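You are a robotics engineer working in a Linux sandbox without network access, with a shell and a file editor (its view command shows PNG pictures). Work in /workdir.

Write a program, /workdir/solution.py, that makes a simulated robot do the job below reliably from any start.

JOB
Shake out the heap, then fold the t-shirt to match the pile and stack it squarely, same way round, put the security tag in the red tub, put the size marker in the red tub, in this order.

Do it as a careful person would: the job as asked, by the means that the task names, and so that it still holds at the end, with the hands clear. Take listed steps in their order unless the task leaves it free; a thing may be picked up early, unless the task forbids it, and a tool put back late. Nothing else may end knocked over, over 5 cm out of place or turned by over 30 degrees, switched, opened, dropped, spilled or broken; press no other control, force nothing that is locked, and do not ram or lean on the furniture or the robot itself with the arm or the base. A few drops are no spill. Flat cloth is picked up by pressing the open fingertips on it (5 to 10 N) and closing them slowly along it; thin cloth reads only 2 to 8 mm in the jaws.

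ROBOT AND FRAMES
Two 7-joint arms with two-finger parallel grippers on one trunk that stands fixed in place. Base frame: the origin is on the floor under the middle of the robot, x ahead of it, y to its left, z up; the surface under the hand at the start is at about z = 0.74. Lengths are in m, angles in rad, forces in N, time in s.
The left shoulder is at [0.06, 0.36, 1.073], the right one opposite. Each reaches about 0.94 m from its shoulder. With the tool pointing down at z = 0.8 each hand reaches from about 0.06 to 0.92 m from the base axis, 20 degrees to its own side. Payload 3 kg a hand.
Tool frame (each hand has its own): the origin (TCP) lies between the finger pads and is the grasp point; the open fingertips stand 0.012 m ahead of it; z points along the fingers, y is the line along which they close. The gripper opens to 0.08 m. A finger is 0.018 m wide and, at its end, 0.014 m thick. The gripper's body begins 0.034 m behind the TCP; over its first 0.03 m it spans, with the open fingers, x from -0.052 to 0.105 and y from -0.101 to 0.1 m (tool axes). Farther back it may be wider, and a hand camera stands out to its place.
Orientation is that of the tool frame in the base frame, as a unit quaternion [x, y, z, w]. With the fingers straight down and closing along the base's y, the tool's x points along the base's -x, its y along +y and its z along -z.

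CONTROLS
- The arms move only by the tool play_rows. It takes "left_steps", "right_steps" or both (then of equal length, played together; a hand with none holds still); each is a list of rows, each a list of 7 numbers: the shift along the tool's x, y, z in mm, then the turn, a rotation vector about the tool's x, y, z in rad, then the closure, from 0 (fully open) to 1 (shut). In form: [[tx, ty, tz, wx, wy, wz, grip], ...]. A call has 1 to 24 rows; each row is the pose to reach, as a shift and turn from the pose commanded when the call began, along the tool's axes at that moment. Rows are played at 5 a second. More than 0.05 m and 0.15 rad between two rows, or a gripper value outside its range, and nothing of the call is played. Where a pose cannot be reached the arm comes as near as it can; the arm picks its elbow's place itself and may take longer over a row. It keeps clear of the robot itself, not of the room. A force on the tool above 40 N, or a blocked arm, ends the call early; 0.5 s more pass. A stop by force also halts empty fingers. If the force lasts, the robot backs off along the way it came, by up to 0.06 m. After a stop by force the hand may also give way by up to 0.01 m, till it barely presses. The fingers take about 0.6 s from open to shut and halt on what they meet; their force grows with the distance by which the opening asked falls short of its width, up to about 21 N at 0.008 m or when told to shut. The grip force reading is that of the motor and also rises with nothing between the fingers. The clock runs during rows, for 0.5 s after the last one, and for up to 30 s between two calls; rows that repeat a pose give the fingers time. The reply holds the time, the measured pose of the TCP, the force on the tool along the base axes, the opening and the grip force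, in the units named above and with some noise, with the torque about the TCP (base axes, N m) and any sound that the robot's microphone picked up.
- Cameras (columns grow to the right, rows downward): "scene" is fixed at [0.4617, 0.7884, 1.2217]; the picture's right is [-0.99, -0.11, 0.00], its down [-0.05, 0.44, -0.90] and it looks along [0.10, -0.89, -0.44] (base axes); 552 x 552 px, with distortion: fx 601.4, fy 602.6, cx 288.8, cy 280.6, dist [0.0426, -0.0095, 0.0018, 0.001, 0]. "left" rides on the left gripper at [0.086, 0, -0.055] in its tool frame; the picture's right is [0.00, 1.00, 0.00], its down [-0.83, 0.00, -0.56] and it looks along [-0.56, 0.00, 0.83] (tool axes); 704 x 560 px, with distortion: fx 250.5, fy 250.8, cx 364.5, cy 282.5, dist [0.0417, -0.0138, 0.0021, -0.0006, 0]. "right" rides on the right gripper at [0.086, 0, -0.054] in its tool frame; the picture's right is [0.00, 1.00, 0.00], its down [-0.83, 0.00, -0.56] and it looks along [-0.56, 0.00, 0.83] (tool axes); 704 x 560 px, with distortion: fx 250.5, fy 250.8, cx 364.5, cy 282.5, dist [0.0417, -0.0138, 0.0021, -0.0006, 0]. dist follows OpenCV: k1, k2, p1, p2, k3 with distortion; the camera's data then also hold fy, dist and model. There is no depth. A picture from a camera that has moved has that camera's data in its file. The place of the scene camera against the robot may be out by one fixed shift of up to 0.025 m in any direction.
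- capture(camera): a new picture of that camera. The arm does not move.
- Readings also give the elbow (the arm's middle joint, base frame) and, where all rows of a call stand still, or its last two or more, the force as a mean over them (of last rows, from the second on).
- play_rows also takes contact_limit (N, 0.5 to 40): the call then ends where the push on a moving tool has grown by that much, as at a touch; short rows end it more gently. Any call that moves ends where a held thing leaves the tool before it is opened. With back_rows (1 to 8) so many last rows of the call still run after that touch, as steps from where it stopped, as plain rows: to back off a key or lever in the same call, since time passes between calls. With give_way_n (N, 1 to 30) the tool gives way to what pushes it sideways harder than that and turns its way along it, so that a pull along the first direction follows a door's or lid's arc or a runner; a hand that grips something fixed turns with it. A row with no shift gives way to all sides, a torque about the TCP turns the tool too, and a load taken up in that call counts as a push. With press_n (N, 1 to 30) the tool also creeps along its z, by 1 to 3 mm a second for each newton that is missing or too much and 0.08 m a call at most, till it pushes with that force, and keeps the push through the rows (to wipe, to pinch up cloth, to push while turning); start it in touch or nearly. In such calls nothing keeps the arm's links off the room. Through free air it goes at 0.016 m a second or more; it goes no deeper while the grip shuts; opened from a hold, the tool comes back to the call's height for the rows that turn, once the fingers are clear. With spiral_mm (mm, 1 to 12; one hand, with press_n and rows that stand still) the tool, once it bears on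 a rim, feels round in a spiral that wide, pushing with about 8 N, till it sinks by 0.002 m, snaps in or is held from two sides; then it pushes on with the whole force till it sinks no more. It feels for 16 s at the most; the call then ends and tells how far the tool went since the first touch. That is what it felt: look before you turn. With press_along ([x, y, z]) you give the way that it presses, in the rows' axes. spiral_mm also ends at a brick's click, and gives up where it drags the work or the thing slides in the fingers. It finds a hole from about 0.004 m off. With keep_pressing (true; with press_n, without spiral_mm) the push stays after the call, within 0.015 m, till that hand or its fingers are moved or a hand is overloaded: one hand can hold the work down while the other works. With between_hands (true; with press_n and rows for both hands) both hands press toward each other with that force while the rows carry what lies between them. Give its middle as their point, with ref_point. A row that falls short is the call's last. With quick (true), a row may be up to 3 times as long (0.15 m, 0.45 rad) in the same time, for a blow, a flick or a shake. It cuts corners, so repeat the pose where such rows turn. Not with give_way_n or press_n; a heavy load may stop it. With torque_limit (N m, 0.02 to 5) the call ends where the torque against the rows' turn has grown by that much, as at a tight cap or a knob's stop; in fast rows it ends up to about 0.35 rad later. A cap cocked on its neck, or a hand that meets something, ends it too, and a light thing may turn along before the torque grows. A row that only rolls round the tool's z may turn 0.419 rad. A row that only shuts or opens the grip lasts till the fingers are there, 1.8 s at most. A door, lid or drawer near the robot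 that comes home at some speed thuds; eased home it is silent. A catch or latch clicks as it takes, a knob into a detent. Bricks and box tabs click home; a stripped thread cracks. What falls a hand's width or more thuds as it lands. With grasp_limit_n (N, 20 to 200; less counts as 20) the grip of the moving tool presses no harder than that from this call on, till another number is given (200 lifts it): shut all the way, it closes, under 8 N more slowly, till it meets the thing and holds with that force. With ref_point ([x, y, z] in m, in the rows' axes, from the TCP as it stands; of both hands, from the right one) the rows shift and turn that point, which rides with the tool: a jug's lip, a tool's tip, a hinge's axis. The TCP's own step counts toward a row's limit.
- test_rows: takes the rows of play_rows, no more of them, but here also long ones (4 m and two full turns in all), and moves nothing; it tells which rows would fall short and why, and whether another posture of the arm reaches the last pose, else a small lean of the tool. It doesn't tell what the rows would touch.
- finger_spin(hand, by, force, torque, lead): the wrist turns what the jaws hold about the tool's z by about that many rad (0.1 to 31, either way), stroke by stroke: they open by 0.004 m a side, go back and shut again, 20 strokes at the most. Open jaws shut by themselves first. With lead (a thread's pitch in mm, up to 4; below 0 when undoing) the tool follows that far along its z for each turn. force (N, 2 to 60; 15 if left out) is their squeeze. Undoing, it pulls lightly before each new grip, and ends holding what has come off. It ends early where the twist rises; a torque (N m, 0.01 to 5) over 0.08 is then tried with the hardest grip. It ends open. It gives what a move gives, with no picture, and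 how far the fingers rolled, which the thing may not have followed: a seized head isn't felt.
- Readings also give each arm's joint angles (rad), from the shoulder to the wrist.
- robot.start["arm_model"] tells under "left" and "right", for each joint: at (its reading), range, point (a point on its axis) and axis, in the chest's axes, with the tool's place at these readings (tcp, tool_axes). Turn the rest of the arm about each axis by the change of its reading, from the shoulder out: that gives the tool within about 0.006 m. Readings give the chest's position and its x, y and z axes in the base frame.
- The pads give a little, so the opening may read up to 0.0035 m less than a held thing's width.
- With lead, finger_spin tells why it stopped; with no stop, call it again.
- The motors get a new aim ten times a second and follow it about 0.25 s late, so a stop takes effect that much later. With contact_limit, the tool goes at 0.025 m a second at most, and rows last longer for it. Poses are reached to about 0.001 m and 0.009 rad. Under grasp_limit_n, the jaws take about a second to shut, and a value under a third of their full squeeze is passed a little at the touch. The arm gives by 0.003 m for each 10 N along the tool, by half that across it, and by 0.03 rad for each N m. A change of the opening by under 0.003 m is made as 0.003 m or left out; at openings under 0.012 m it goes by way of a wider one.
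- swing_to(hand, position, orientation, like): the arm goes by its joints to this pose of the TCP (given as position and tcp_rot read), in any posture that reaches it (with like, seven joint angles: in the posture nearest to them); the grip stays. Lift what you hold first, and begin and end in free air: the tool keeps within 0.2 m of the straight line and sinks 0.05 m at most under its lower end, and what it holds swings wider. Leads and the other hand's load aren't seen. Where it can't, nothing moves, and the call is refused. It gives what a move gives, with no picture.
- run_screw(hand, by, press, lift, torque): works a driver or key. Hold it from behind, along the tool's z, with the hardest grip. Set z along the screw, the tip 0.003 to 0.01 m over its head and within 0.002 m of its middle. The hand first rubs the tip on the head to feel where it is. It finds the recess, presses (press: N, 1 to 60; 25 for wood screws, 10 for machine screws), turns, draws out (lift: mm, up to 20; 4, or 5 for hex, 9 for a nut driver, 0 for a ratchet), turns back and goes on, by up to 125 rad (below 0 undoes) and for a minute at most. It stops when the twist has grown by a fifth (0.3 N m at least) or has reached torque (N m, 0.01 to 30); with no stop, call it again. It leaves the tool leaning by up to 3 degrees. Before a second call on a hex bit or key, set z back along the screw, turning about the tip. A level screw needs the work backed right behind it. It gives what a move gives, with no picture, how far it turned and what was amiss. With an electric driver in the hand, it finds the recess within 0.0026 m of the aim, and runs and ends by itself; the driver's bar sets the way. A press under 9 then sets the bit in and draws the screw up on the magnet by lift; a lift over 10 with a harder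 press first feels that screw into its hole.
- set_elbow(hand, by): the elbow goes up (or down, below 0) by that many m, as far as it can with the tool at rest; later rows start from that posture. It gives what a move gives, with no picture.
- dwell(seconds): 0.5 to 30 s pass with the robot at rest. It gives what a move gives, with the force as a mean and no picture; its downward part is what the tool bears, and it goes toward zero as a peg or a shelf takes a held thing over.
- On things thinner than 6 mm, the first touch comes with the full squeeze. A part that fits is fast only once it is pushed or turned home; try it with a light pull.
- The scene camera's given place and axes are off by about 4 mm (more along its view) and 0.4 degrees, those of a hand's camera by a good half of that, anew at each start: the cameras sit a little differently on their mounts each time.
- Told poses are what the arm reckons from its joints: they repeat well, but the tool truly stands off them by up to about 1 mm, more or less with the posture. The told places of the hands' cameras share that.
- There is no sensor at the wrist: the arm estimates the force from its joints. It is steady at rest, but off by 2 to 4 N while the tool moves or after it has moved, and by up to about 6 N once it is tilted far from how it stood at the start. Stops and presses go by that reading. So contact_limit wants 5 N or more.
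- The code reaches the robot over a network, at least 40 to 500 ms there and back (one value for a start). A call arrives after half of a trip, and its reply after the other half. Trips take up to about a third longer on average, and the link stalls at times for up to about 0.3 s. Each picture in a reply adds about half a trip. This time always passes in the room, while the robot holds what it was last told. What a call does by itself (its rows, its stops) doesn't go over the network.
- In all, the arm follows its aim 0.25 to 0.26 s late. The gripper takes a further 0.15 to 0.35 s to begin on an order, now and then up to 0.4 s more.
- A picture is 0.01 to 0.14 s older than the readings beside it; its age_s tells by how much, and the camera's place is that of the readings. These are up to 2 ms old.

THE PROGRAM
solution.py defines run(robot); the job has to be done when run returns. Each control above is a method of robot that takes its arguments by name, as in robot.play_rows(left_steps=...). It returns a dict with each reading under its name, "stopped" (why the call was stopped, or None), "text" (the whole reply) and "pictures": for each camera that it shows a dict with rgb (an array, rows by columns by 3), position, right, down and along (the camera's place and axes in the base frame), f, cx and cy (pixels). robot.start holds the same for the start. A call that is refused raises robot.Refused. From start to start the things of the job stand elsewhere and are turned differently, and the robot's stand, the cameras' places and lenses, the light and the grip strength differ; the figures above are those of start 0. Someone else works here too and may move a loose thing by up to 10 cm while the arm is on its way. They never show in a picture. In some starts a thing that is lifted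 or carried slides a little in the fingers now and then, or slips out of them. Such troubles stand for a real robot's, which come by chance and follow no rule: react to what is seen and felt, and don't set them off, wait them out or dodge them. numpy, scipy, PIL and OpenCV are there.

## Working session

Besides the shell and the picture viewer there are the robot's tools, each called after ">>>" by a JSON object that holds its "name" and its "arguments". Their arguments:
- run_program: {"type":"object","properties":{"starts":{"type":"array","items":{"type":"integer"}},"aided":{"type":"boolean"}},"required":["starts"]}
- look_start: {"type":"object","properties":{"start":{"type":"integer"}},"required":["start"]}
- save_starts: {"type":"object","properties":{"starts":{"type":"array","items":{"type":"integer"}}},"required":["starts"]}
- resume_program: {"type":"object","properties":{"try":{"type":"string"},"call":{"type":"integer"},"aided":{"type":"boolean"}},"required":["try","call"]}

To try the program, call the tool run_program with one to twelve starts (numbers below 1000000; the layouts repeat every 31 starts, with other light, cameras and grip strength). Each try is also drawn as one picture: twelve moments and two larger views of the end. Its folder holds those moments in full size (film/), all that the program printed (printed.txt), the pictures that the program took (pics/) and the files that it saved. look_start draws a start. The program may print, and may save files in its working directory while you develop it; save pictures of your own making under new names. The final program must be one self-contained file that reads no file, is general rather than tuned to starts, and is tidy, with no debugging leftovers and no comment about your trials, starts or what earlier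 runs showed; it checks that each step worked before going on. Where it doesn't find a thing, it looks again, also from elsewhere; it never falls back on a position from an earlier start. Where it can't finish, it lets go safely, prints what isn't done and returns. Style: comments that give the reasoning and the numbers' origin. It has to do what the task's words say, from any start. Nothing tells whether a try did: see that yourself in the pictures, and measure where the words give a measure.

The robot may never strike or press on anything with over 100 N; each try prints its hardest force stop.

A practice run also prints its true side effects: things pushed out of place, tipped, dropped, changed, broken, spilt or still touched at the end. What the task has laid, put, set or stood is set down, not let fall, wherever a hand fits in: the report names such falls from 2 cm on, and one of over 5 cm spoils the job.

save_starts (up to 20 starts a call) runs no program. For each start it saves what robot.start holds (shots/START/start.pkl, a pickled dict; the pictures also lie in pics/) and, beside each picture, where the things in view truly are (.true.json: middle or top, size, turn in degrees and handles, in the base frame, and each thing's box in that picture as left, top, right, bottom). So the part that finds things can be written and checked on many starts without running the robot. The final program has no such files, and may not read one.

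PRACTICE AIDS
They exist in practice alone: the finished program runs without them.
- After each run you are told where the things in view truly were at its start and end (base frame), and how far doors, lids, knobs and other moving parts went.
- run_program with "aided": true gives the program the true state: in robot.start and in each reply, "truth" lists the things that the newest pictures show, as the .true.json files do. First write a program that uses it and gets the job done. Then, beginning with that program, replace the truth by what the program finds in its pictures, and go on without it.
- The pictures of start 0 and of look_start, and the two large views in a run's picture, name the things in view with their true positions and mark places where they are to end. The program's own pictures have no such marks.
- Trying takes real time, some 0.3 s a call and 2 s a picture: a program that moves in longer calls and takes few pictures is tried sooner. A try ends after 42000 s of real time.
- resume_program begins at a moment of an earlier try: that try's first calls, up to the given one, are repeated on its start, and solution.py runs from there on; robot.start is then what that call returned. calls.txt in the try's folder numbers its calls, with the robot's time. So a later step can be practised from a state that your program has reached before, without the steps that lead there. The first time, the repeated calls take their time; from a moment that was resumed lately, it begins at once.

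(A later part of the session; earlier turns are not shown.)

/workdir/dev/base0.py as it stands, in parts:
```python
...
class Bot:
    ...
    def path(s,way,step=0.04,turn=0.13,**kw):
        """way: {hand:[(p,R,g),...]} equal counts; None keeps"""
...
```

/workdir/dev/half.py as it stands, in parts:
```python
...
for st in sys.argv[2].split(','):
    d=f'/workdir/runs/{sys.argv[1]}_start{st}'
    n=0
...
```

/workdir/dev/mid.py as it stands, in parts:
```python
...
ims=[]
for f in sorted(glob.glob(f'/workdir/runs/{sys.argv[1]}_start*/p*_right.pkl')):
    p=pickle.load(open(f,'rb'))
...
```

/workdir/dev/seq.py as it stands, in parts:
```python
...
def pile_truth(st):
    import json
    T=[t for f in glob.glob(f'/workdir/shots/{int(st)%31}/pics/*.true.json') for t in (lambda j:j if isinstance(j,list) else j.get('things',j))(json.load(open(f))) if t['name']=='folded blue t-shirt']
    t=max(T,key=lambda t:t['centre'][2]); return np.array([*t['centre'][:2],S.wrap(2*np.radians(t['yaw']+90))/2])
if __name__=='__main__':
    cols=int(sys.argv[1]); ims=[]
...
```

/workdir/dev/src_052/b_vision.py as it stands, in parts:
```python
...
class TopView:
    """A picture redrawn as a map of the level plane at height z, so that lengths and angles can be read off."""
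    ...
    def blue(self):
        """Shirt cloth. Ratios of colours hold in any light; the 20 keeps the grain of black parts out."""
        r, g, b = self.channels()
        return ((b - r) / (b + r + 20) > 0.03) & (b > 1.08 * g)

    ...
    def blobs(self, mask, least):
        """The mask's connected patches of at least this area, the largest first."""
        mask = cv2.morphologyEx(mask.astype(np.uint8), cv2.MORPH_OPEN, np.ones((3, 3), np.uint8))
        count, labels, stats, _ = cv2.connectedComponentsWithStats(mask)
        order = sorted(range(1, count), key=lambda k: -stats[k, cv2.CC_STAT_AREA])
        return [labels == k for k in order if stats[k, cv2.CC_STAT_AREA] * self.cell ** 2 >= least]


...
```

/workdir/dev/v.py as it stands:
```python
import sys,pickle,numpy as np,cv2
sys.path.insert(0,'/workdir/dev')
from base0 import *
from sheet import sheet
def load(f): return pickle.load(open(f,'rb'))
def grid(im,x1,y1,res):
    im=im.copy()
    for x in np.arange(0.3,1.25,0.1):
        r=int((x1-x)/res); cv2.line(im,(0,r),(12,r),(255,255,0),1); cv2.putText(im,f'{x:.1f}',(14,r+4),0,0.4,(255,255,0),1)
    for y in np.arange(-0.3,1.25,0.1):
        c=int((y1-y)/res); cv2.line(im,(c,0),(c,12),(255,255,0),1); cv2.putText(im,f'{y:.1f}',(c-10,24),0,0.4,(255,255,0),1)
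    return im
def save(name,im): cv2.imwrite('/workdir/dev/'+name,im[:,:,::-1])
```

>>> {"name": "run_program", "arguments": {"starts": [322,324,328,329,333,310,312,318,327,332,337,339], "aided": false}}

```text
start 322: the program ran to its end; ended at 879 s after 374 calls; force stops 0; side effects: none; picture: runs/052_start322/film.png
truly, at the start (base frame, m): blue t-shirt middle [0.668, 0.393, 0.77], its own corners (two of the hem, then the upper outer ends) [[0.598, 0.385, 0.742], [0.653, 0.391, 0.741], [0.705, 0.291, 0.741], [0.609, 0.468, 0.741]], the middle of its top edge [0.755, 0.366, 0.744], 20% lying open; security tag middle [0.481, -0.128, 0.749], turned -18.0 degrees; red tub top [0.643, -0.15, 0.743], turned -79.0 degrees; size marker middle [0.53, -0.204, 0.75], turned -53.0 degrees; lint sheet pack middle [0.615, -0.499, 0.807], turned -86.0 degrees; display hook middle [0.735, -0.44, 0.807], turned -90.0 degrees; rim block pack middle [0.545, -0.499, 0.802], turned -85.0 degrees; folded blue t-shirt middle [0.569, 0.121, 0.771], turned -91.0 degrees; display hook middle [0.735, -0.5, 0.807], turned -90.0 degrees; folded blue t-shirt middle [0.579, 0.123, 0.75], turned -94.0 degrees; red tub middle [0.643, -0.15, 0.762], turned -79.0 degrees; lint sheet pack middle [0.545, -0.582, 0.807], turned -85.0 degrees; rim block pack middle [0.615, -0.582, 0.802], turned -94.0 degrees; display hook middle [0.735, -0.56, 0.807], turned -90.0 degrees
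truly, at the end (base frame, m): blue t-shirt middle [0.564, 0.132, 0.793], its own corners (two of the hem, then the upper outer ends) [[0.639, 0.144, 0.788], [0.657, 0.073, 0.783], [0.606, 0.077, 0.783], [0.55, 0.144, 0.784]], the middle of its top edge [0.666, 0.125, 0.784], 27% lying open; security tag middle [0.625, -0.149, 0.753], turned 102.0 degrees; red tub top [0.643, -0.15, 0.743], turned -79.0 degrees; size marker middle [0.663, -0.147, 0.754], turned -79.0 degrees; rim block pack middle [0.545, -0.499, 0.802], turned -85.0 degrees; lint sheet pack middle [0.615, -0.499, 0.807], turned -86.0 degrees; red tub middle [0.643, -0.15, 0.762], turned -79.0 degrees; lint sheet pack middle [0.545, -0.582, 0.807], turned -85.0 degrees; rim block pack middle [0.615, -0.582, 0.802], turned -94.0 degrees; display hook middle [0.735, -0.44, 0.807], turned -90.0 degrees; folded blue t-shirt middle [0.569, 0.121, 0.771], turned -91.0 degrees
Beginning again because the shirt does not lie squarely on the pile.
Beginning again because stopped in row 5 (left hand): the held thing left the tool; the commanded pose is now the measured one.

start 324: the program ran to its end; ended at 309 s after 161 calls; force stops 0; side effects: none; picture: runs/052_start324/film.png
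truly, at the start (base frame, m): blue t-shirt middle [0.669, 0.293, 0.77], its own corners (two of the hem, then the upper outer ends) [[0.598, 0.285, 0.742], [0.653, 0.291, 0.741], [0.705, 0.191, 0.741], [0.609, 0.368, 0.741]], the middle of its top edge [0.755, 0.266, 0.744], 20% lying open; security tag middle [0.482, -0.199, 0.749], turned 93.0 degrees; red tub top [0.655, -0.247, 0.743], turned -81.0 degrees; size marker middle [0.552, -0.274, 0.75], turned 7.0 degrees; folded blue t-shirt middle [0.582, -0.05, 0.771], turned -85.0 degrees; folded blue t-shirt middle [0.594, -0.042, 0.75], turned -87.0 degrees; rim block pack middle [0.545, -0.599, 0.802], turned -85.0 degrees; red tub middle [0.655, -0.247, 0.762], turned -81.0 degrees; lint sheet pack middle [0.615, -0.599, 0.807], turned -86.0 degrees; clothes basket middle [0.885, -0.124, 0.765], turned -83.0 degrees; lint sheet pack middle [0.545, -0.682, 0.807], turned -85.0 degrees
truly, at the end (base frame, m): blue t-shirt middle [0.553, -0.058, 0.796], its own corners (two of the hem, then the upper outer ends) [[0.634, -0.004, 0.783], [0.639, -0.075, 0.789], [0.546, -0.031, 0.798], [0.558, 0.021, 0.783]], the middle of its top edge [0.659, -0.03, 0.805], 24% lying open; security tag middle [0.641, -0.244, 0.753], turned 101.0 degrees; red tub top [0.655, -0.247, 0.743], turned -81.0 degrees; size marker middle [0.683, -0.253, 0.754], turned 9.0 degrees; red tub middle [0.655, -0.247, 0.762], turned -81.0 degrees; folded blue t-shirt middle [0.582, -0.05, 0.771], turned -85.0 degrees; folded blue t-shirt middle [0.594, -0.042, 0.75], turned -87.0 degrees; rim block pack middle [0.545, -0.599, 0.802], turned -85.0 degrees; lint sheet pack middle [0.615, -0.599, 0.807], turned -86.0 degrees

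start 328: the program ran to its end; ended at 1189 s after 531 calls; force stops 0; side effects: none; picture: runs/052_start328/film.png
truly, at the start (base frame, m): blue t-shirt middle [0.668, 0.443, 0.77], its own corners (two of the hem, then the upper outer ends) [[0.598, 0.435, 0.742], [0.653, 0.441, 0.741], [0.705, 0.341, 0.741], [0.609, 0.518, 0.741]], the middle of its top edge [0.755, 0.416, 0.744], 20% lying open; security tag middle [0.549, -0.125, 0.749], turned -131.0 degrees; red tub top [0.657, -0.056, 0.743], turned -90.0 degrees; size marker middle [0.485, -0.137, 0.75], turned 103.0 degrees; folded blue t-shirt middle [0.586, 0.181, 0.771], turned -96.0 degrees; rim block pack middle [0.545, -0.449, 0.802], turned -85.0 degrees; lint sheet pack middle [0.615, -0.449, 0.807], turned -86.0 degrees; folded blue t-shirt middle [0.596, 0.178, 0.75], turned -99.0 degrees; lint sheet pack middle [0.545, -0.532, 0.807], turned -85.0 degrees; rim block pack middle [0.615, -0.532, 0.802], turned -94.0 degrees; display hook middle [0.735, -0.39, 0.807], turned -90.0 degrees; red tub middle [0.657, -0.056, 0.762], turned -90.0 degrees; display hook middle [0.735, -0.45, 0.807], turned -90.0 degrees; display hook middle [0.735, -0.51, 0.807], turned -90.0 degrees; clothes basket middle [0.88, 0.066, 0.765], turned -93.0 degrees
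truly, at the end (base frame, m): blue t-shirt middle [0.577, 0.182, 0.795], its own corners (two of the hem, then the upper outer ends) [[0.65, 0.209, 0.797], [0.658, 0.134, 0.79], [0.588, 0.208, 0.79], [0.644, 0.193, 0.786]], the middle of its top edge [0.674, 0.168, 0.783], 27% lying open; security tag middle [0.631, -0.064, 0.753], turned -95.0 degrees; red tub top [0.657, -0.056, 0.743], turned -90.0 degrees; size marker middle [0.678, -0.057, 0.754], turned 93.0 degrees; rim block pack middle [0.545, -0.449, 0.802], turned -85.0 degrees; lint sheet pack middle [0.615, -0.449, 0.807], turned -86.0 degrees; lint sheet pack middle [0.545, -0.532, 0.807], turned -85.0 degrees; rim block pack middle [0.615, -0.532, 0.802], turned -94.0 degrees; folded blue t-shirt middle [0.586, 0.181, 0.771], turned -96.0 degrees; display hook middle [0.735, -0.39, 0.807], turned -90.0 degrees; red tub middle [0.657, -0.056, 0.762], turned -90.0 degrees; folded blue t-shirt middle [0.596, 0.178, 0.75], turned -99.0 degrees; display hook middle [0.735, -0.45, 0.807], turned -90.0 degrees
Beginning again because the shirt does not lie squarely on the pile.

start 329: the program ran to its end; ended at 350 s after 158 calls; force stops 0; side effects: none; picture: runs/052_start329/film.png
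truly, at the start (base frame, m): blue t-shirt middle [0.669, 0.393, 0.77], its own corners (two of the hem, then the upper outer ends) [[0.598, 0.385, 0.742], [0.653, 0.391, 0.741], [0.705, 0.291, 0.741], [0.609, 0.468, 0.741]], the middle of its top edge [0.756, 0.366, 0.744], 20% lying open; security tag middle [0.46, -0.074, 0.749], turned -141.0 degrees; red tub top [0.595, -0.131, 0.743], turned -83.0 degrees; size marker middle [0.49, -0.17, 0.75], turned -12.0 degrees; folded blue t-shirt middle [0.582, 0.079, 0.771], turned -90.0 degrees; folded blue t-shirt middle [0.592, 0.082, 0.75], turned -92.0 degrees; red tub middle [0.595, -0.131, 0.762], turned -83.0 degrees; rim block pack middle [0.545, -0.499, 0.802], turned -85.0 degrees; lint sheet pack middle [0.615, -0.499, 0.807], turned -86.0 degrees; display hook middle [0.735, -0.44, 0.807], turned -90.0 degrees; display hook middle [0.735, -0.5, 0.807], turned -90.0 degrees; lint sheet pack middle [0.545, -0.582, 0.807], turned -86.0 degrees; rim block pack middle [0.615, -0.582, 0.802], turned -94.0 degrees
truly, at the end (base frame, m): blue t-shirt middle [0.565, 0.087, 0.796], its own corners (two of the hem, then the upper outer ends) [[0.611, 0.108, 0.79], [0.661, 0.037, 0.79], [0.607, 0.09, 0.787], [0.548, 0.077, 0.783]], the middle of its top edge [0.662, 0.097, 0.787], 25% lying open; security tag middle [0.575, -0.146, 0.753], turned -90.0 degrees; red tub top [0.595, -0.131, 0.743], turned -83.0 degrees; size marker middle [0.628, -0.139, 0.754], turned -138.0 degrees; rim block pack middle [0.545, -0.499, 0.802], turned -85.0 degrees; red tub middle [0.595, -0.131, 0.762], turned -83.0 degrees; lint sheet pack middle [0.615, -0.499, 0.807], turned -86.0 degrees; lint sheet pack middle [0.545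, -0.582, 0.807], turned -86.0 degrees; rim block pack middle [0.615, -0.582, 0.802], turned -94.0 degrees; display hook middle [0.735, -0.44, 0.807], turned -90.0 degrees

start 333: the program ran to its end; ended at 299 s after 159 calls; force stops 0; side effects: none; picture: runs/052_start333/film.png
truly, at the start (base frame, m): blue t-shirt middle [0.719, 0.293, 0.77], its own corners (two of the hem, then the upper outer ends) [[0.648, 0.285, 0.742], [0.703, 0.291, 0.741], [0.755, 0.191, 0.741], [0.659, 0.368, 0.741]], the middle of its top edge [0.806, 0.266, 0.744], 20% lying open; security tag middle [0.529, -0.294, 0.749], turned -143.0 degrees; red tub top [0.64, -0.194, 0.743], turned -96.0 degrees; size marker middle [0.531, -0.234, 0.75], turned 10.0 degrees; folded blue t-shirt middle [0.617, 0.004, 0.771], turned -94.0 degrees; folded blue t-shirt middle [0.627, 0.003, 0.75], turned -97.0 degrees; red tub middle [0.64, -0.194, 0.762], turned -96.0 degrees; rim block pack middle [0.595, -0.599, 0.802], turned -85.0 degrees; lint sheet pack middle [0.665, -0.599, 0.807], turned -86.0 degrees; lint sheet pack middle [0.595, -0.682, 0.807], turned -86.0 degrees
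truly, at the end (base frame, m): blue t-shirt middle [0.605, 0.002, 0.794], its own corners (two of the hem, then the upper outer ends) [[0.656, 0.022, 0.787], [0.687, -0.048, 0.789], [0.631, 0.02, 0.795], [0.608, -0.015, 0.783]], the middle of its top edge [0.713, 0.001, 0.783], 28% lying open; security tag middle [0.617, -0.198, 0.753], turned -97.0 degrees; red tub top [0.64, -0.194, 0.743], turned -96.0 degrees; size marker middle [0.658, -0.204, 0.754], turned -6.0 degrees; red tub middle [0.64, -0.194, 0.762], turned -96.0 degrees; folded blue t-shirt middle [0.617, 0.004, 0.771], turned -94.0 degrees; rim block pack middle [0.595, -0.599, 0.802], turned -85.0 degrees

start 310: the program ran to its end; ended at 496 s after 212 calls; force stops 0; side effects: none; picture: runs/052_start310/film.png
truly, at the start (base frame, m): blue t-shirt middle [0.651, 0.368, 0.77], its own corners (two of the hem, then the upper outer ends) [[0.722, 0.376, 0.742], [0.666, 0.369, 0.741], [0.615, 0.469, 0.741], [0.711, 0.292, 0.741]], the middle of its top edge [0.564, 0.394, 0.744], 20% lying open; security tag middle [0.487, -0.124, 0.749], turned 162.0 degrees; red tub top [0.598, -0.119, 0.743], turned -91.0 degrees; size marker middle [0.468, -0.172, 0.75], turned -82.0 degrees; rim block pack middle [0.545, -0.499, 0.802], turned -85.0 degrees; lint sheet pack middle [0.615, -0.499, 0.807], turned -86.0 degrees; lint sheet pack middle [0.545, -0.582, 0.807], turned -85.0 degrees; rim block pack middle [0.615, -0.582, 0.802], turned -94.0 degrees; display hook middle [0.735, -0.44, 0.807], turned -90.0 degrees; folded blue t-shirt middle [0.577, 0.088, 0.771], turned -82.0 degrees; display hook middle [0.735, -0.5, 0.807], turned -90.0 degrees; folded blue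 t-shirt middle [0.589, 0.098, 0.75], turned -84.0 degrees; display hook middle [0.735, -0.56, 0.807], turned -90.0 degrees; red tub middle [0.598, -0.119, 0.762], turned -91.0 degrees
truly, at the end (base frame, m): blue t-shirt middle [0.565, 0.094, 0.795], its own corners (two of the hem, then the upper outer ends) [[0.648, 0.173, 0.783], [0.638, 0.08, 0.795], [0.565, 0.124, 0.797], [0.591, 0.098, 0.783]], the middle of its top edge [0.673, 0.099, 0.783], 28% lying open; security tag middle [0.57, -0.123, 0.753], turned -90.0 degrees; red tub top [0.598, -0.119, 0.743], turned -91.0 degrees; size marker middle [0.617, -0.118, 0.754], turned -89.0 degrees; rim block pack middle [0.545, -0.499, 0.802], turned -85.0 degrees; red tub middle [0.598, -0.119, 0.762], turned -91.0 degrees; lint sheet pack middle [0.615, -0.499, 0.807], turned -86.0 degrees; lint sheet pack middle [0.545, -0.582, 0.807], turned -85.0 degrees; rim block pack middle [0.615, -0.582, 0.802], turned -94.0 degrees; display hook middle [0.735, -0.44, 0.807], turned -90.0 degrees

start 312: the program ran to its end; ended at 442 s after 204 calls; force stops 0; side effects: none; picture: runs/052_start312/film.png
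truly, at the start (base frame, m): blue t-shirt middle [0.651, 0.318, 0.77], its own corners (two of the hem, then the upper outer ends) [[0.722, 0.326, 0.742], [0.666, 0.319, 0.741], [0.615, 0.419, 0.741], [0.711, 0.242, 0.741]], the middle of its top edge [0.564, 0.344, 0.744], 20% lying open; security tag middle [0.466, -0.219, 0.751], turned -52.0 degrees; red tub top [0.627, -0.203, 0.743], turned -103.0 degrees; size marker middle [0.475, -0.136, 0.75], turned -128.0 degrees; rim block pack middle [0.545, -0.549, 0.802], turned -85.0 degrees; lint sheet pack middle [0.615, -0.549, 0.807], turned -86.0 degrees; red tub middle [0.627, -0.203, 0.762], turned -103.0 degrees; folded blue t-shirt middle [0.576, 0.023, 0.771], turned -88.0 degrees; folded blue t-shirt middle [0.586, 0.028, 0.75], turned -90.0 degrees; lint sheet pack middle [0.545, -0.632, 0.807], turned -85.0 degrees; rim block pack middle [0.615, -0.632, 0.802], turned -94.0 degrees; display hook middle [0.735, -0.49, 0.807], turned -90.0 degrees; display hook middle [0.735, -0.55, 0.807], turned -90.0 degrees
truly, at the end (base frame, m): blue t-shirt middle [0.568, 0.028, 0.795], its own corners (two of the hem, then the upper outer ends) [[0.654, 0.05, 0.783], [0.652, -0.013, 0.798], [0.572, 0.044, 0.797], [0.607, 0.075, 0.782]], the middle of its top edge [0.676, 0.017, 0.789], 27% lying open; security tag middle [0.603, -0.203, 0.755], turned 77.0 degrees; red tub top [0.626, -0.202, 0.743], turned -103.0 degrees; size marker middle [0.647, -0.211, 0.754], turned 168.0 degrees; red tub middle [0.626, -0.202, 0.762], turned -103.0 degrees; rim block pack middle [0.545, -0.549, 0.802], turned -85.0 degrees; lint sheet pack middle [0.615, -0.549, 0.807], turned -86.0 degrees; folded blue t-shirt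 middle [0.576, 0.023, 0.771], turned -88.0 degrees; lint sheet pack middle [0.545, -0.632, 0.807], turned -85.0 degrees; folded blue t-shirt middle [0.586, 0.028, 0.75], turned -90.0 degrees

start 318: the program ran to its end; ended at 989 s after 447 calls; force stops 0; side effects: none; picture: runs/052_start318/film.png
truly, at the start (base frame, m): blue t-shirt middle [0.651, 0.418, 0.77], its own corners (two of the hem, then the upper outer ends) [[0.722, 0.426, 0.742], [0.666, 0.419, 0.741], [0.615, 0.519, 0.741], [0.711, 0.342, 0.741]], the middle of its top edge [0.564, 0.444, 0.744], 20% lying open; security tag middle [0.471, -0.069, 0.749], turned 18.0 degrees; red tub top [0.62, -0.07, 0.743], turned -97.0 degrees; size marker middle [0.473, -0.147, 0.75], turned 79.0 degrees; folded blue t-shirt middle [0.588, 0.135, 0.771], turned -82.0 degrees; folded blue t-shirt middle [0.599, 0.145, 0.75], turned -85.0 degrees; red tub middle [0.62, -0.07, 0.762], turned -97.0 degrees; rim block pack middle [0.545, -0.449, 0.802], turned -85.0 degrees; lint sheet pack middle [0.615, -0.449, 0.807], turned -86.0 degrees; display hook middle [0.735, -0.39, 0.807], turned -90.0 degrees; lint sheet pack middle [0.545, -0.532, 0.807], turned -85.0 degrees; rim block pack middle [0.615, -0.532, 0.802], turned -94.0 degrees; display hook middle [0.735, -0.45, 0.807], turned -90.0 degrees; clothes basket middle [0.874, 0.047, 0.765], turned -89.0 degrees
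truly, at the end (base frame, m): blue t-shirt middle [0.565, 0.129, 0.795], its own corners (two of the hem, then the upper outer ends) [[0.644, 0.164, 0.783], [0.66, 0.088, 0.796], [0.593, 0.166, 0.793], [0.576, 0.193, 0.783]], the middle of its top edge [0.663, 0.143, 0.79], 26% lying open; security tag middle [0.604, -0.062, 0.753], turned 81.0 degrees; red tub top [0.62, -0.07, 0.743], turned -97.0 degrees; size marker middle [0.647, -0.075, 0.754], turned -7.0 degrees; rim block pack middle [0.545, -0.449, 0.802], turned -85.0 degrees; lint sheet pack middle [0.615, -0.449, 0.807], turned -86.0 degrees; lint sheet pack middle [0.545, -0.532, 0.807], turned -85.0 degrees; rim block pack middle [0.615, -0.532, 0.802], turned -94.0 degrees; red tub middle [0.62, -0.07, 0.762], turned -97.0 degrees; display hook middle [0.735, -0.39, 0.807], turned -90.0 degrees; display hook middle [0.735, -0.45, 0.807], turned -90.0 degrees; folded blue t-shirt middle [0.588, 0.135, 0.771], turned -82.0 degrees
Beginning again because the shirt does not lie squarely on the pile.

start 327: the program ran to its end; ended at 552 s after 265 calls; force stops 0; side effects: none; picture: runs/052_start327/film.png
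truly, at the start (base frame, m): blue t-shirt middle [0.651, 0.468, 0.77], its own corners (two of the hem, then the upper outer ends) [[0.722, 0.476, 0.742], [0.666, 0.469, 0.741], [0.615, 0.569, 0.741], [0.711, 0.392, 0.741]], the middle of its top edge [0.564, 0.494, 0.744], 20% lying open; security tag middle [0.453, -0.065, 0.749], turned 74.0 degrees; red tub top [0.666, -0.058, 0.743], turned -91.0 degrees; size marker middle [0.557, -0.023, 0.75], turned -147.0 degrees; lint sheet pack middle [0.615, -0.399, 0.807], turned -86.0 degrees; rim block pack middle [0.545, -0.399, 0.802], turned -85.0 degrees; display hook middle [0.735, -0.34, 0.807], turned -90.0 degrees; lint sheet pack middle [0.545, -0.482, 0.807], turned -85.0 degrees; rim block pack middle [0.615, -0.482, 0.802], turned -94.0 degrees; folded blue t-shirt middle [0.594, 0.162, 0.771], turned -94.0 degrees; display hook middle [0.735, -0.4, 0.807], turned -90.0 degrees; folded blue t-shirt middle [0.604, 0.161, 0.75], turned -96.0 degrees; display hook middle [0.735, -0.46, 0.807], turned -90.0 degrees; red tub middle [0.666, -0.058, 0.762], turned -91.0 degrees
truly, at the end (base frame, m): blue t-shirt middle [0.582, 0.166, 0.796], its own corners (two of the hem, then the upper outer ends) [[0.673, 0.202, 0.783], [0.66, 0.104, 0.799], [0.612, 0.198, 0.797], [0.627, 0.161, 0.785]], the middle of its top edge [0.69, 0.152, 0.783], 26% lying open; security tag middle [0.65, -0.051, 0.753], turned 89.0 degrees; red tub top [0.666, -0.058, 0.743], turned -91.0 degrees; size marker middle [0.684, -0.06, 0.754], turned -165.0 degrees; rim block pack middle [0.545, -0.399, 0.802], turned -85.0 degrees; lint sheet pack middle [0.615, -0.399, 0.807], turned -86.0 degrees; lint sheet pack middle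 [0.545, -0.482, 0.807], turned -85.0 degrees; rim block pack middle [0.615, -0.482, 0.802], turned -94.0 degrees; display hook middle [0.735, -0.34, 0.807], turned -90.0 degrees; display hook middle [0.735, -0.4, 0.807], turned -90.0 degrees; folded blue t-shirt middle [0.594, 0.162, 0.771], turned -95.0 degrees; red tub middle [0.666, -0.058, 0.762], turned -91.0 degrees; folded blue t-shirt middle [0.604, 0.161, 0.75], turned -97.0 degrees; display hook middle [0.735, -0.46, 0.807], turned -90.0 degrees

start 332: the program ran to its end; ended at 473 s after 222 calls; force stops 0; side effects: none; picture: runs/052_start332/film.png
truly, at the start (base frame, m): blue t-shirt middle [0.651, 0.467, 0.77], its own corners (two of the hem, then the upper outer ends) [[0.722, 0.475, 0.742], [0.667, 0.469, 0.741], [0.615, 0.569, 0.741], [0.711, 0.392, 0.741]], the middle of its top edge [0.564, 0.494, 0.744], 20% lying open; security tag middle [0.481, -0.073, 0.749], turned -60.0 degrees; red tub top [0.623, -0.135, 0.743], turned 142.0 degrees; size marker middle [0.589, 0.002, 0.75], turned -143.0 degrees; folded blue t-shirt middle [0.58, 0.16, 0.771], turned -87.0 degrees; folded blue t-shirt middle [0.591, 0.166, 0.75], turned -90.0 degrees; rim block pack middle [0.545, -0.399, 0.802], turned -85.0 degrees; lint sheet pack middle [0.615, -0.399, 0.807], turned -86.0 degrees; lint sheet pack middle [0.545, -0.482, 0.807], turned -86.0 degrees; red tub middle [0.623, -0.135, 0.762], turned 142.0 degrees; rim block pack middle [0.615, -0.482, 0.802], turned -94.0 degrees; display hook middle [0.735, -0.34, 0.807], turned -90.0 degrees
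truly, at the end (base frame, m): blue t-shirt middle [0.567, 0.158, 0.795], its own corners (two of the hem, then the upper outer ends) [[0.643, 0.179, 0.792], [0.664, 0.117, 0.793], [0.563, 0.186, 0.804], [0.601, 0.188, 0.783]], the middle of its top edge [0.677, 0.164, 0.783], 28% lying open; security tag middle [0.614, -0.146, 0.753], turned 143.0 degrees; red tub top [0.623, -0.135, 0.743], turned 142.0 degrees; size marker middle [0.642, -0.119, 0.754], turned 141.0 degrees; rim block pack middle [0.545, -0.399, 0.802], turned -85.0 degrees; lint sheet pack middle [0.615, -0.399, 0.807], turned -86.0 degrees; lint sheet pack middle [0.545, -0.482, 0.807], turned -86.0 degrees; rim block pack middle [0.615, -0.482, 0.802], turned -94.0 degrees; red tub middle [0.623, -0.135, 0.762], turned 142.0 degrees; display hook middle [0.735, -0.34, 0.807], turned -90.0 degrees; display hook middle [0.735, -0.4, 0.807], turned -90.0 degrees; folded blue t-shirt middle [0.58, 0.16, 0.771], turned -87.0 degrees; folded blue t-shirt middle [0.591, 0.166, 0.75], turned -90.0 degrees; display hook middle [0.735, -0.46, 0.807], turned -90.0 degrees

start 337: the program ran to its end; ended at 457 s after 229 calls; force stops 0; side effects: none; picture: runs/052_start337/film.png
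truly, at the start (base frame, m): blue t-shirt middle [0.651, 0.467, 0.77], its own corners (two of the hem, then the upper outer ends) [[0.722, 0.475, 0.742], [0.667, 0.469, 0.741], [0.615, 0.569, 0.741], [0.711, 0.392, 0.741]], the middle of its top edge [0.564, 0.494, 0.744], 20% lying open; security tag middle [0.518, -0.095, 0.749], turned -92.0 degrees; red tub top [0.647, 0.009, 0.743], turned -88.0 degrees; size marker middle [0.548, -0.036, 0.75], turned -142.0 degrees; folded blue t-shirt middle [0.575, 0.213, 0.771], turned -82.0 degrees; folded blue t-shirt middle [0.587, 0.224, 0.75], turned -84.0 degrees; display hook middle [0.735, -0.34, 0.807], turned -90.0 degrees; lint sheet pack middle [0.615, -0.399, 0.807], turned -86.0 degrees; display hook middle [0.735, -0.4, 0.807], turned -90.0 degrees; rim block pack middle [0.545, -0.399, 0.802], turned -85.0 degrees; red tub middle [0.647, 0.009, 0.762], turned -88.0 degrees; display hook middle [0.735, -0.46, 0.807], turned -90.0 degrees; rim block pack middle [0.615, -0.482, 0.802], turned -94.0 degrees; lint sheet pack middle [0.545, -0.482, 0.807], turned -86.0 degrees
truly, at the end (base frame, m): blue t-shirt middle [0.563, 0.214, 0.795], its own corners (two of the hem, then the upper outer ends) [[0.64, 0.215, 0.784], [0.666, 0.192, 0.794], [0.563, 0.26, 0.795], [0.588, 0.235, 0.795]], the middle of its top edge [0.671, 0.238, 0.784], 26% lying open; security tag middle [0.621, 0.002, 0.753], turned -90.0 degrees; red tub top [0.647, 0.009, 0.743], turned -88.0 degrees; size marker middle [0.667, 0.006, 0.754], turned -178.0 degrees; rim block pack middle [0.545, -0.399, 0.802], turned -85.0 degrees; lint sheet pack middle [0.615, -0.399, 0.807], turned -86.0 degrees; lint sheet pack middle [0.545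, -0.482, 0.807], turned -86.0 degrees; rim block pack middle [0.615, -0.482, 0.802], turned -94.0 degrees; folded blue t-shirt middle [0.574, 0.213, 0.771], turned -80.0 degrees; display hook middle [0.735, -0.34, 0.807], turned -90.0 degrees; folded blue t-shirt middle [0.585, 0.225, 0.75], turned -83.0 degrees; display hook middle [0.735, -0.4, 0.807], turned -90.0 degrees; display hook middle [0.735, -0.46, 0.807], turned -90.0 degrees

start 339: the program ran to its end; ended at 469 s after 226 calls; force stops 0; side effects: none; picture: runs/052_start339/film.png
truly, at the start (base frame, m): blue t-shirt middle [0.651, 0.467, 0.77], its own corners (two of the hem, then the upper outer ends) [[0.722, 0.475, 0.742], [0.667, 0.469, 0.741], [0.615, 0.569, 0.741], [0.711, 0.392, 0.741]], the middle of its top edge [0.564, 0.494, 0.744], 20% lying open; security tag middle [0.457, -0.036, 0.749], turned -50.0 degrees; red tub top [0.593, -0.034, 0.743], turned -87.0 degrees; size marker middle [0.454, -0.112, 0.75], turned 63.0 degrees; display hook middle [0.735, -0.34, 0.807], turned -90.0 degrees; folded blue t-shirt middle [0.578, 0.168, 0.771], turned -87.0 degrees; lint sheet pack middle [0.615, -0.399, 0.807], turned -86.0 degrees; folded blue t-shirt middle [0.588, 0.173, 0.75], turned -90.0 degrees; display hook middle [0.735, -0.4, 0.807], turned -90.0 degrees; rim block pack middle [0.545, -0.399, 0.802], turned -85.0 degrees; red tub middle [0.593, -0.034, 0.762], turned -87.0 degrees; display hook middle [0.735, -0.46, 0.807], turned -90.0 degrees; rim block pack middle [0.615, -0.482, 0.802], turned -94.0 degrees; lint sheet pack middle [0.545, -0.482, 0.807], turned -86.0 degrees
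truly, at the end (base frame, m): blue t-shirt middle [0.564, 0.17, 0.795], its own corners (two of the hem, then the upper outer ends) [[0.655, 0.217, 0.783], [0.64, 0.138, 0.796], [0.581, 0.209, 0.787], [0.582, 0.139, 0.782]], the middle of its top edge [0.663, 0.181, 0.786], 26% lying open; security tag middle [0.571, -0.041, 0.753], turned -88.0 degrees; red tub top [0.594, -0.035, 0.743], turned -87.0 degrees; size marker middle [0.614, -0.043, 0.754], turned 3.0 degrees; rim block pack middle [0.545, -0.399, 0.802], turned -85.0 degrees; lint sheet pack middle [0.615, -0.399, 0.807], turned -86.0 degrees; lint sheet pack middle [0.545, -0.482, 0.807], turned -86.0 degrees; rim block pack middle [0.615, -0.482, 0.802], turned -94.0 degrees; display hook middle [0.735, -0.34, 0.807], turned -90.0 degrees; red tub middle [0.594, -0.035, 0.762], turned -87.0 degrees; folded blue t-shirt middle [0.577, 0.168, 0.771], turned -87.0 degrees; display hook middle [0.735, -0.4, 0.807], turned -90.0 degrees; folded blue t-shirt middle [0.588, 0.173, 0.75], turned -90.0 degrees; display hook middle [0.735, -0.46, 0.807], turned -90.0 degrees
```

```bash
cd /workdir; ls runs/052_start324 runs/052_start324/pics | head -30; tail -c 600 $(ls runs/052_start324/pics/*.json | tail -1); echo; head -5 runs/052_start324/calls.txt; cat dev/ends.py; cat dev/sizes.py
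```

```text
runs/052_start324:
calls.txt
film
film.png
pics
printed.txt
solution.py

runs/052_start324/pics:
000_left.json
000_left.png
000_right.json
000_right.png
000_scene.json
000_scene.png
003_left.json
003_left.png
005_left.json
005_left.png
007_left.json
007_left.png
010_left.json
010_left.png
018_left.json
018_left.png
034_left.json
034_left.png
049_left.json
049_left.png
063_left.json
{"position": [0.6545, -0.2533, 1.069], "right": [-0.7155, 0.6986, 0.0004], "down": [0.6434, 0.6588, 0.3901], "along": [0.2723, 0.2793, -0.9208], "f": 250.5, "cx": 364.5, "cy": 282.5, "fy": 250.8, "dist": [0.0417, -0.0138, 0.0021, -0.0006, 0], "model": "radial", "age_s": 0.023}
1 1.2 s swing_to
2 2.0 s play_rows
3 2.1 s capture
4 3.1 s play_rows
5 3.2 s capture
import sys,glob,re; sys.path.insert(0,'/workdir/dev'); sys.path.insert(0,'/workdir')
from seq import *
# ends.py run spec [cols] [starts]: one tile per start
run=sys.argv[1]; ims=[]; cols=int(sys.argv[3]) if len(sys.argv)>3 else 5
for d in sorted(glob.glob(f'/workdir/runs/{run}_start*'),key=lambda d:int(d.split('start')[1])):
    st=d.split('start')[1]
    if len(sys.argv)>4 and st not in sys.argv[4].split(','): continue
    for k in sys.argv[2].split(','):
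        raw,word,off=re.match(r'(@?)([a-zA-Z_]+)([-+]\d+)?',k).groups(); n=hit=0
        for l in open(d+'/log.txt'):
            w=l.split('] ',1)[-1]
            if re.match(r'picture \d',w): n=int(w.split()[1])
            elif w.startswith(word.replace('_',' ')): hit=n
        f=glob.glob(f'{d}/p{hit+int(off or 0):02d}_*.pkl') if hit else []
        if f: ims.append(cv2.resize(load(f[0])['rgb'][60:520,130:590],(330,330),interpolation=cv2.INTER_AREA) if raw else tile(f[0],pile_truth(st)))
while len(ims)%cols: ims.append(ims[0]*0)
save('o.png',np.vstack([np.hstack(ims[k:k+cols]) for k in range(0,len(ims),cols)]))
import sys,glob,re; sys.path.insert(0,'/workdir/dev'); sys.path.insert(0,'/workdir')
from seq import *
def sz(t):
    K=np.array(t['corners'])[:,:2]; e=S.length(K-np.roll(K,1,0)); return np.sort(np.round([(e[0]+e[2])*500,(e[1]+e[3])*500]))[::-1]
for run in sys.argv[1].split(','):
  for d in sorted(glob.glob(f'/workdir/runs/{run}_start*'),key=lambda d:int(d.split('start')[1])):
    st=d.split('start')[1]; P=pile_truth(st); a=S.heading(P[2]); b=S.left_of(a); out=''; first=True
    def T(n): return [t for t in load(glob.glob(f'{d}/p{n:02d}_*.pkl')[0])['truth'] if t['name']=='blue t-shirt'][0]
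    for l in open(d+'/log.txt'):
        w=l.split('] ',1)[-1].split()
        if not w: continue
        if w[0]=='picture' and w[1].isdigit(): n=int(w[1])
        elif w[0]=='fit': size=w[-3]; first=True
        elif w[0]=='packet' and w[1]!='gaps' and first:
            t=T(n); first=False; C=np.array(t['own_corners']); K=np.array(t['corners']); far=np.sort(K[:,0])[2:].mean()
            out=f"{run}:{st} half {size} seen {w[5]},{w[6]} table {sz(t)} neck-fold {1000*(far-t['neck'][0]):.0f} hem-fold {1000*(far-C[0,0]):.0f},{1000*(far-C[1,0]):.0f}"
        elif w[0]=='end':
            t=T(n); loc=lambda q:np.array([(np.array(q[:2])-P[:2])@a,(np.array(q[:2])-P[:2])@b])*1000
            C=np.array([loc(q) for q in t['corners']]); x=np.sort(C[:,0]); y=np.sort(C[:,1]); H=np.array([loc(q) for q in t['own_corners']])
            print(out,f"| end {sz(t)} x {x[:2].mean():.0f}..{x[2:].mean():.0f} y {y[:2].mean():.0f}..{y[2:].mean():.0f} neck {loc(t['neck']).round()} hem {H[0,0]:.0f},{H[1,0]:.0f} top {t['top_z']*1000-782:.0f}")
```

```bash
cd /workdir; cat dev/seq.py | head -50; python3 dev/sizes.py 048; cat > dev/fin.py <<'E'
import sys,glob,re,json; sys.path.insert(0,'/workdir/dev'); sys.path.insert(0,'/workdir')
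from seq import *
def pic(f):
    p=json.load(open(f[:-4]+'.json')); p['rgb']=cv2.imread(f)[...,::-1].copy(); return p
def lefts(d): return sorted(glob.glob(d+'/pics/*_left.png'))
def checks(d,P):
    L=lefts(d); out=[]
    for a,b in zip(L,L[1:]):
        pa,pb=[json.load(open(f[:-4]+'.json'))['position'] for f in(a,b)]
        if abs(pb[1]-P[1])<0.04 and pb[2]<1.06 and abs(pa[1]-P[1])<0.04: out.append((a,b))
    return out
def top(f,P,z=0.80,txt=''):
    v=S.TopView(pic(f),np.array(P[:2]),(0.17,0.15),z,0.0008,P[2]); im=np.clip(v.rgb*(150/np.percentile(v.rgb,80)),0,255).astype(np.uint8)
    b=v.blobs(v.blue(),0.01)[0]; q=(v.xy[b]-P[:2])@v.axes.T*1000
    im=np.ascontiguousarray(im[::-1,::-1]); H,W=im.shape[:2]
    for m,c in((0,(255,255,0)),(0.025,(255,0,0))):
        cv2.rectangle(im,(int(W/2-(0.0945+m)/.0008),int(H/2-(0.1145+m)/.0008)),(int(W/2+(0.0945+m)/.0008),int(H/2+(0.1145+m)/.0008)),c,1)
    cv2.putText(im,txt+f" x{q[:,0].min():.0f}..{q[:,0].max():.0f} y{q[:,1].min():.0f}..{q[:,1].max():.0f}",(4,18),0,0.55,(255,255,255),2)
    return im
if __name__=='__main__':
    ims=[]
    for d in sorted(glob.glob(f'/workdir/runs/{sys.argv[1]}_start*')):
        st=d.split('start')[1]; P=pile_truth(st); C=checks(d,P)
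        for k,(a,b) in enumerate(C):
            if (k==len(C)-1)==(len(sys.argv)<3): ims.append(top(a,P,txt=st))
    while len(ims)%4: ims.append(ims[0]*0)
    save('o.png',np.vstack([np.hstack(ims[k:k+4]) for k in range(0,len(ims),4)]))
E
python3 dev/fin.py 052
```

```text
import sys,glob,re; sys.path.insert(0,'/workdir/dev'); sys.path.insert(0,'/workdir')
from v import load,save
import numpy as np,cv2,solution as S
# seq.py run:start[:first] ... : every picture as a 330 px tile (top views for the left camera, shirt-centred crops for the scene)
COL=[(255,0,0),(255,128,0),(0,255,0),(0,255,255),(255,255,0)]
def tile(f,pile):
    p=load(f); t=[t for t in (p.get('truth') or []) if t['name']=='blue t-shirt']; N=330
    if 'scene' in f or 'right' in f:
        c=np.array([*pile[:2],0.88 if t and t[0]['top_z']>0.9 else 0.78]); uv=S.project(p,c); h=int(p['f']*(0.21 if c[2]>0.8 else 0.17)/np.linalg.norm(c-p['position']))
        im=cv2.resize(cv2.getRectSubPix(p['rgb'],(2*h,2*h),tuple(map(float,uv))),(N,N),interpolation=cv2.INTER_CUBIC)
    else:
        onpile=abs(p['position'][1]-pile[1])<0.1
        c,half,z=(pile[:2],0.165,0.797) if onpile else ((0.63,0.5),0.265,0.745)
        v=S.TopView(p,np.array(c),(half,half),z,2*half/N); im=v.rgb.astype(np.uint8).copy()[:N,:N].copy()
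        px=lambda q:tuple(int(k) for k in ((np.array(q[:2])-v.xy[0,0])/v.cell)[::-1])
        if onpile:
            a=S.heading(pile[2]); b=S.left_of(a)
            cv2.polylines(im,[np.array([px(pile[:2]+i*0.1145*a+j*0.0945*b) for i,j in((-1,-1),(-1,1),(1,1),(1,-1))])],True,(255,255,255),1)
            if t: cv2.polylines(im,[np.array([px(q) for q in t[0]['corners']])],True,(255,0,0),1)
        if t:
            for k,q in enumerate(t[0]['own_corners']+[t[0]['neck']]): cv2.circle(im,px(q),3,COL[k],-1)
        im=im[::-1,::-1].copy()
    cv2.putText(im,f.split('/')[-2].replace('_start',':')+' '+f.split('/')[-1][:3],(3,14),0,0.45,(0,0,0),1); return im
def pile_truth(st):
    import json
    T=[t for f in glob.glob(f'/workdir/shots/{int(st)%31}/pics/*.true.json') for t in (lambda j:j if isinstance(j,list) else j.get('things',j))(json.load(open(f))) if t['name']=='folded blue t-shirt']
    t=max(T,key=lambda t:t['centre'][2]); return np.array([*t['centre'][:2],S.wrap(2*np.radians(t['yaw']+90))/2])
if __name__=='__main__':
    cols=int(sys.argv[1]); ims=[]
    for s in sys.argv[2:]:
        run,sts,*first=s.split(':')
        for st in sts.split(','):
            al=sorted(glob.glob(f'/workdir/runs/{run}_start{st}/p*_*.pkl'))
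            if first: al=eval('np.array(al)['+(first[0].replace('~',':') if '~' in first[0] else '['+first[0]+']')+']')
            ims+=[tile(f,pile_truth(st)) for f in al]
            while len(ims)%cols and len(al)>1: ims.append(np.zeros_like(ims[0]))
    while len(ims)%cols: ims.append(np.zeros_like(ims[0]))
    save('o.png',np.vstack([np.hstack(ims[k:k+cols]) for k in range(0,len(ims),cols)]))
048:180 half 0.236 seen 0.223,0.169 table [222. 142.] neck-fold 220 hem-fold 187,199 | end [208. 164.] x -113..95 y -85..79 neck [104.   9.] hem 78,70 top 37
048:181 half 0.231 seen 0.218,0.182 table [205. 171.] neck-fold 215 hem-fold 165,188 | end [202. 193.] x -103..99 y -92..101 neck [110.   2.] hem 67,78 top 29
048:183 half 0.235 seen 0.22,0.17 table [217. 146.] neck-fold 219 hem-fold 196,200 | end [211. 148.] x -109..102 y -78..69 neck [108.   4.] hem 77,85 top 37
048:185 half 0.229 seen 0.221,0.176 table [210. 147.] neck-fold 213 hem-fold 182,176 | end [202. 177.] x -93..109 y -86..91 neck [114. -12.] hem 113,74 top 34
048:187 half 0.229 seen 0.214,0.179 table [217. 156.] neck-fold 214 hem-fold 165,174 | end [206. 187.] x -91..113 y -89..98 neck [113.  15.] hem 73,60 top 38
048:189 half 0.234 seen 0.218,0.183 table [217. 152.] neck-fold 218 hem-fold 176,171 | end [202. 183.] x -111..91 y -88..95 neck [103.  15.] hem 62,54 top 31
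048:190 half 0.224 seen 0.21,0.178 table [206. 165.] neck-fold 216 hem-fold 202,170 | end [201. 171.] x -97..103 y -73..97 neck [109.   5.] hem 102,67 top 36
048:191 half 0.235 seen 0.22,0.166 table [211. 145.] neck-fold 210 hem-fold 187,179 | end [209. 156.] x -122..86 y -83..73 neck [84.  9.] hem 58,50 top 41
048:192 half 0.231 seen 0.214,0.173 table [207. 158.] neck-fold 216 hem-fold 196,196 | end [203. 167.] x -118..85 y -84..83 neck [80. 19.] hem 82,73 top 39
048:195 half 0.238 seen 0.224,0.17 table [213. 153.] neck-fold 219 hem-fold 180,178 | end [206. 167.] x -107..98 y -80..87 neck [100.  -1.] hem 77,74 top 36
048:197 half 0.224 seen 0.212,0.172 table [206. 162.] neck-fold 213 hem-fold 177,170 | end [206. 167.] x -96..110 y -80..87 neck [105.   6.] hem 72,72 top 34
048:199 half 0.232 seen 0.218,0.168 table [207. 152.] neck-fold 209 hem-fold 184,186 | end [203. 159.] x -106..98 y -81..78 neck [105.   3.] hem 72,68 top 37
```

View /workdir/dev/o.png

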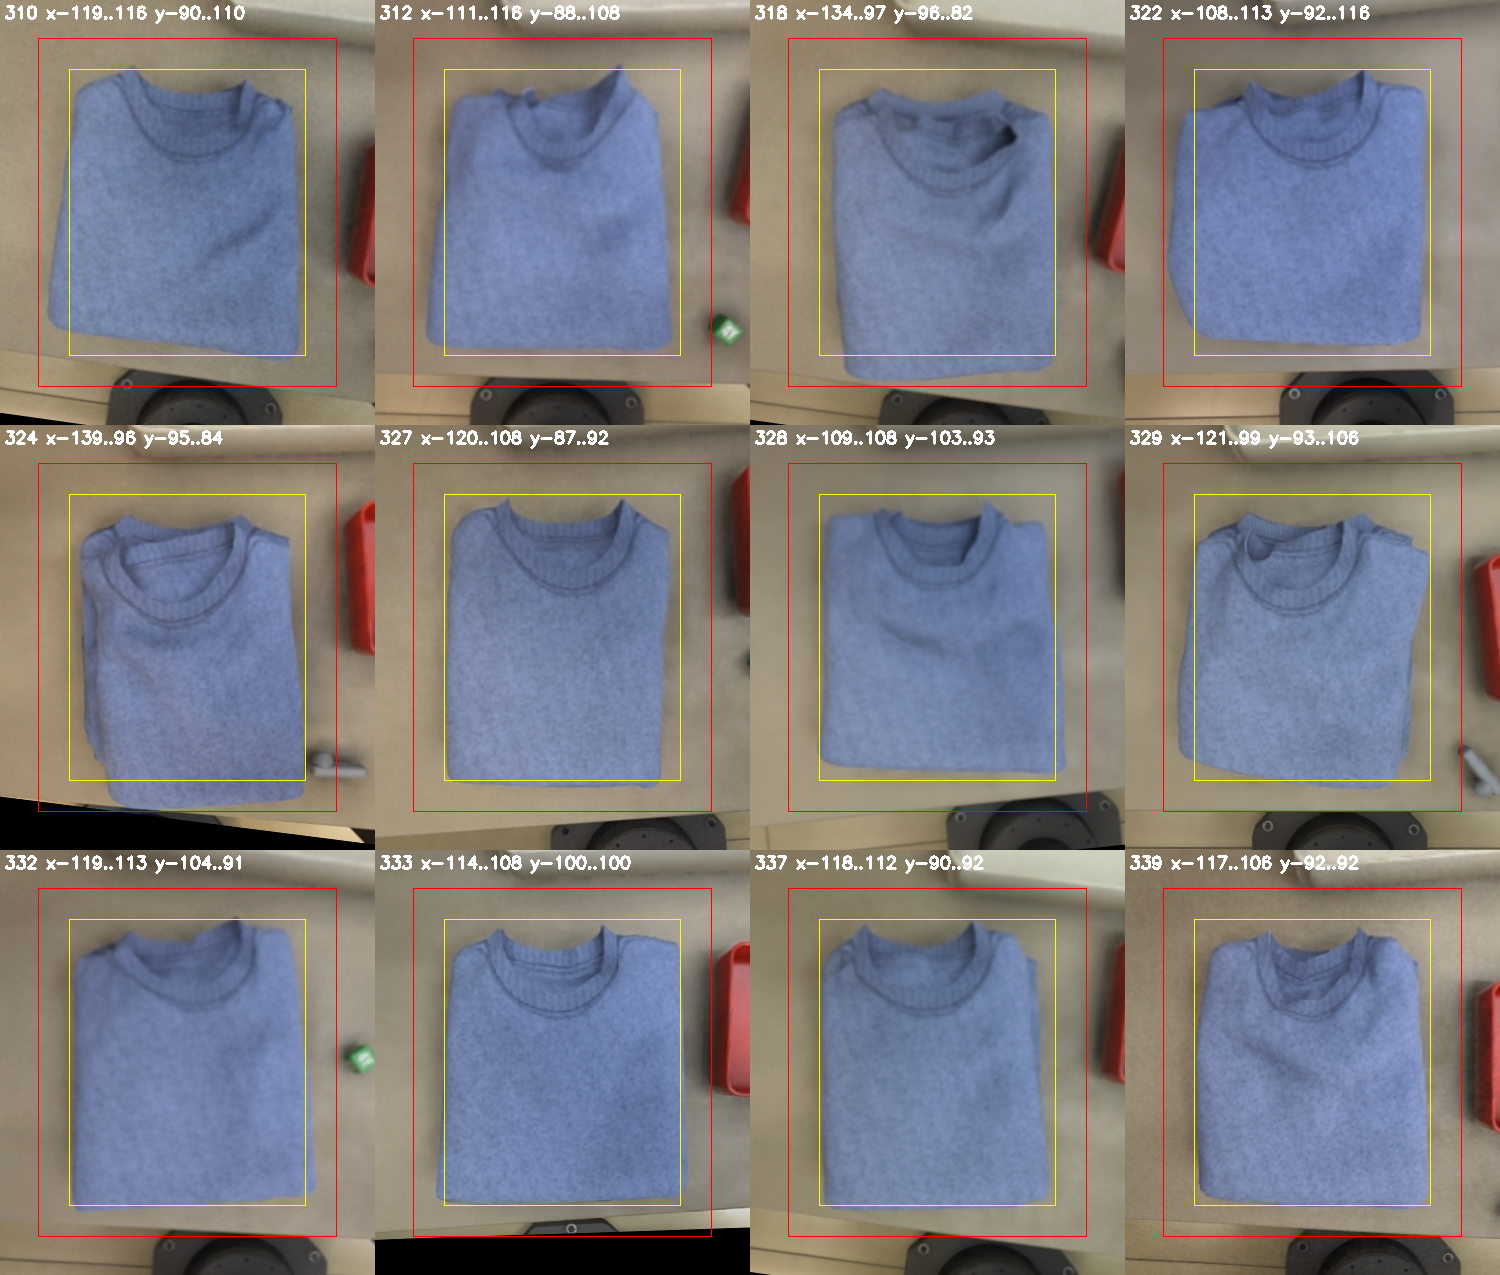

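```bash
cd /workdir; cat > dev/fin2.py <<'E'
from fin import *
# each stacking: the looks from half fold to the check
def tab(f,txt):
    v=S.TopView(pic(f),np.array([0.56,0.47]),(0.24,0.24),0.748,0.0016); im=np.ascontiguousarray(v.rgb.astype(np.uint8)[:300,:300][::-1,::-1]); cv2.putText(im,txt,(4,16),0,0.5,(255,255,255),1); return im
rows=[]
for s in sys.argv[2:]:
    st,k=s.split(':'); d=f'/workdir/runs/{sys.argv[1]}_start{st}'; P=pile_truth(st); a,b=checks(d,P)[int(k)]; L=lefts(d); i=L.index(a)
    pos=lambda f:json.load(open(f[:-4]+'.json'))['position']
    j=i-1
    while abs(pos(L[j])[1]-P[1])>0.04: j-=1
    fs=[L[j-3],L[j-2],L[j+1],L[i-1]]
    rows.append(np.hstack([tab(f,st+' '+f[-12:-9]) for f in fs]+[cv2.resize(top(a,P),(265,300),interpolation=cv2.INTER_AREA)]))
save('o.png',np.vstack(rows))
E
cd dev; python3 fin2.py 052 322:0 328:0 318:0 318:1 324:0
```

```text
(no output)
```

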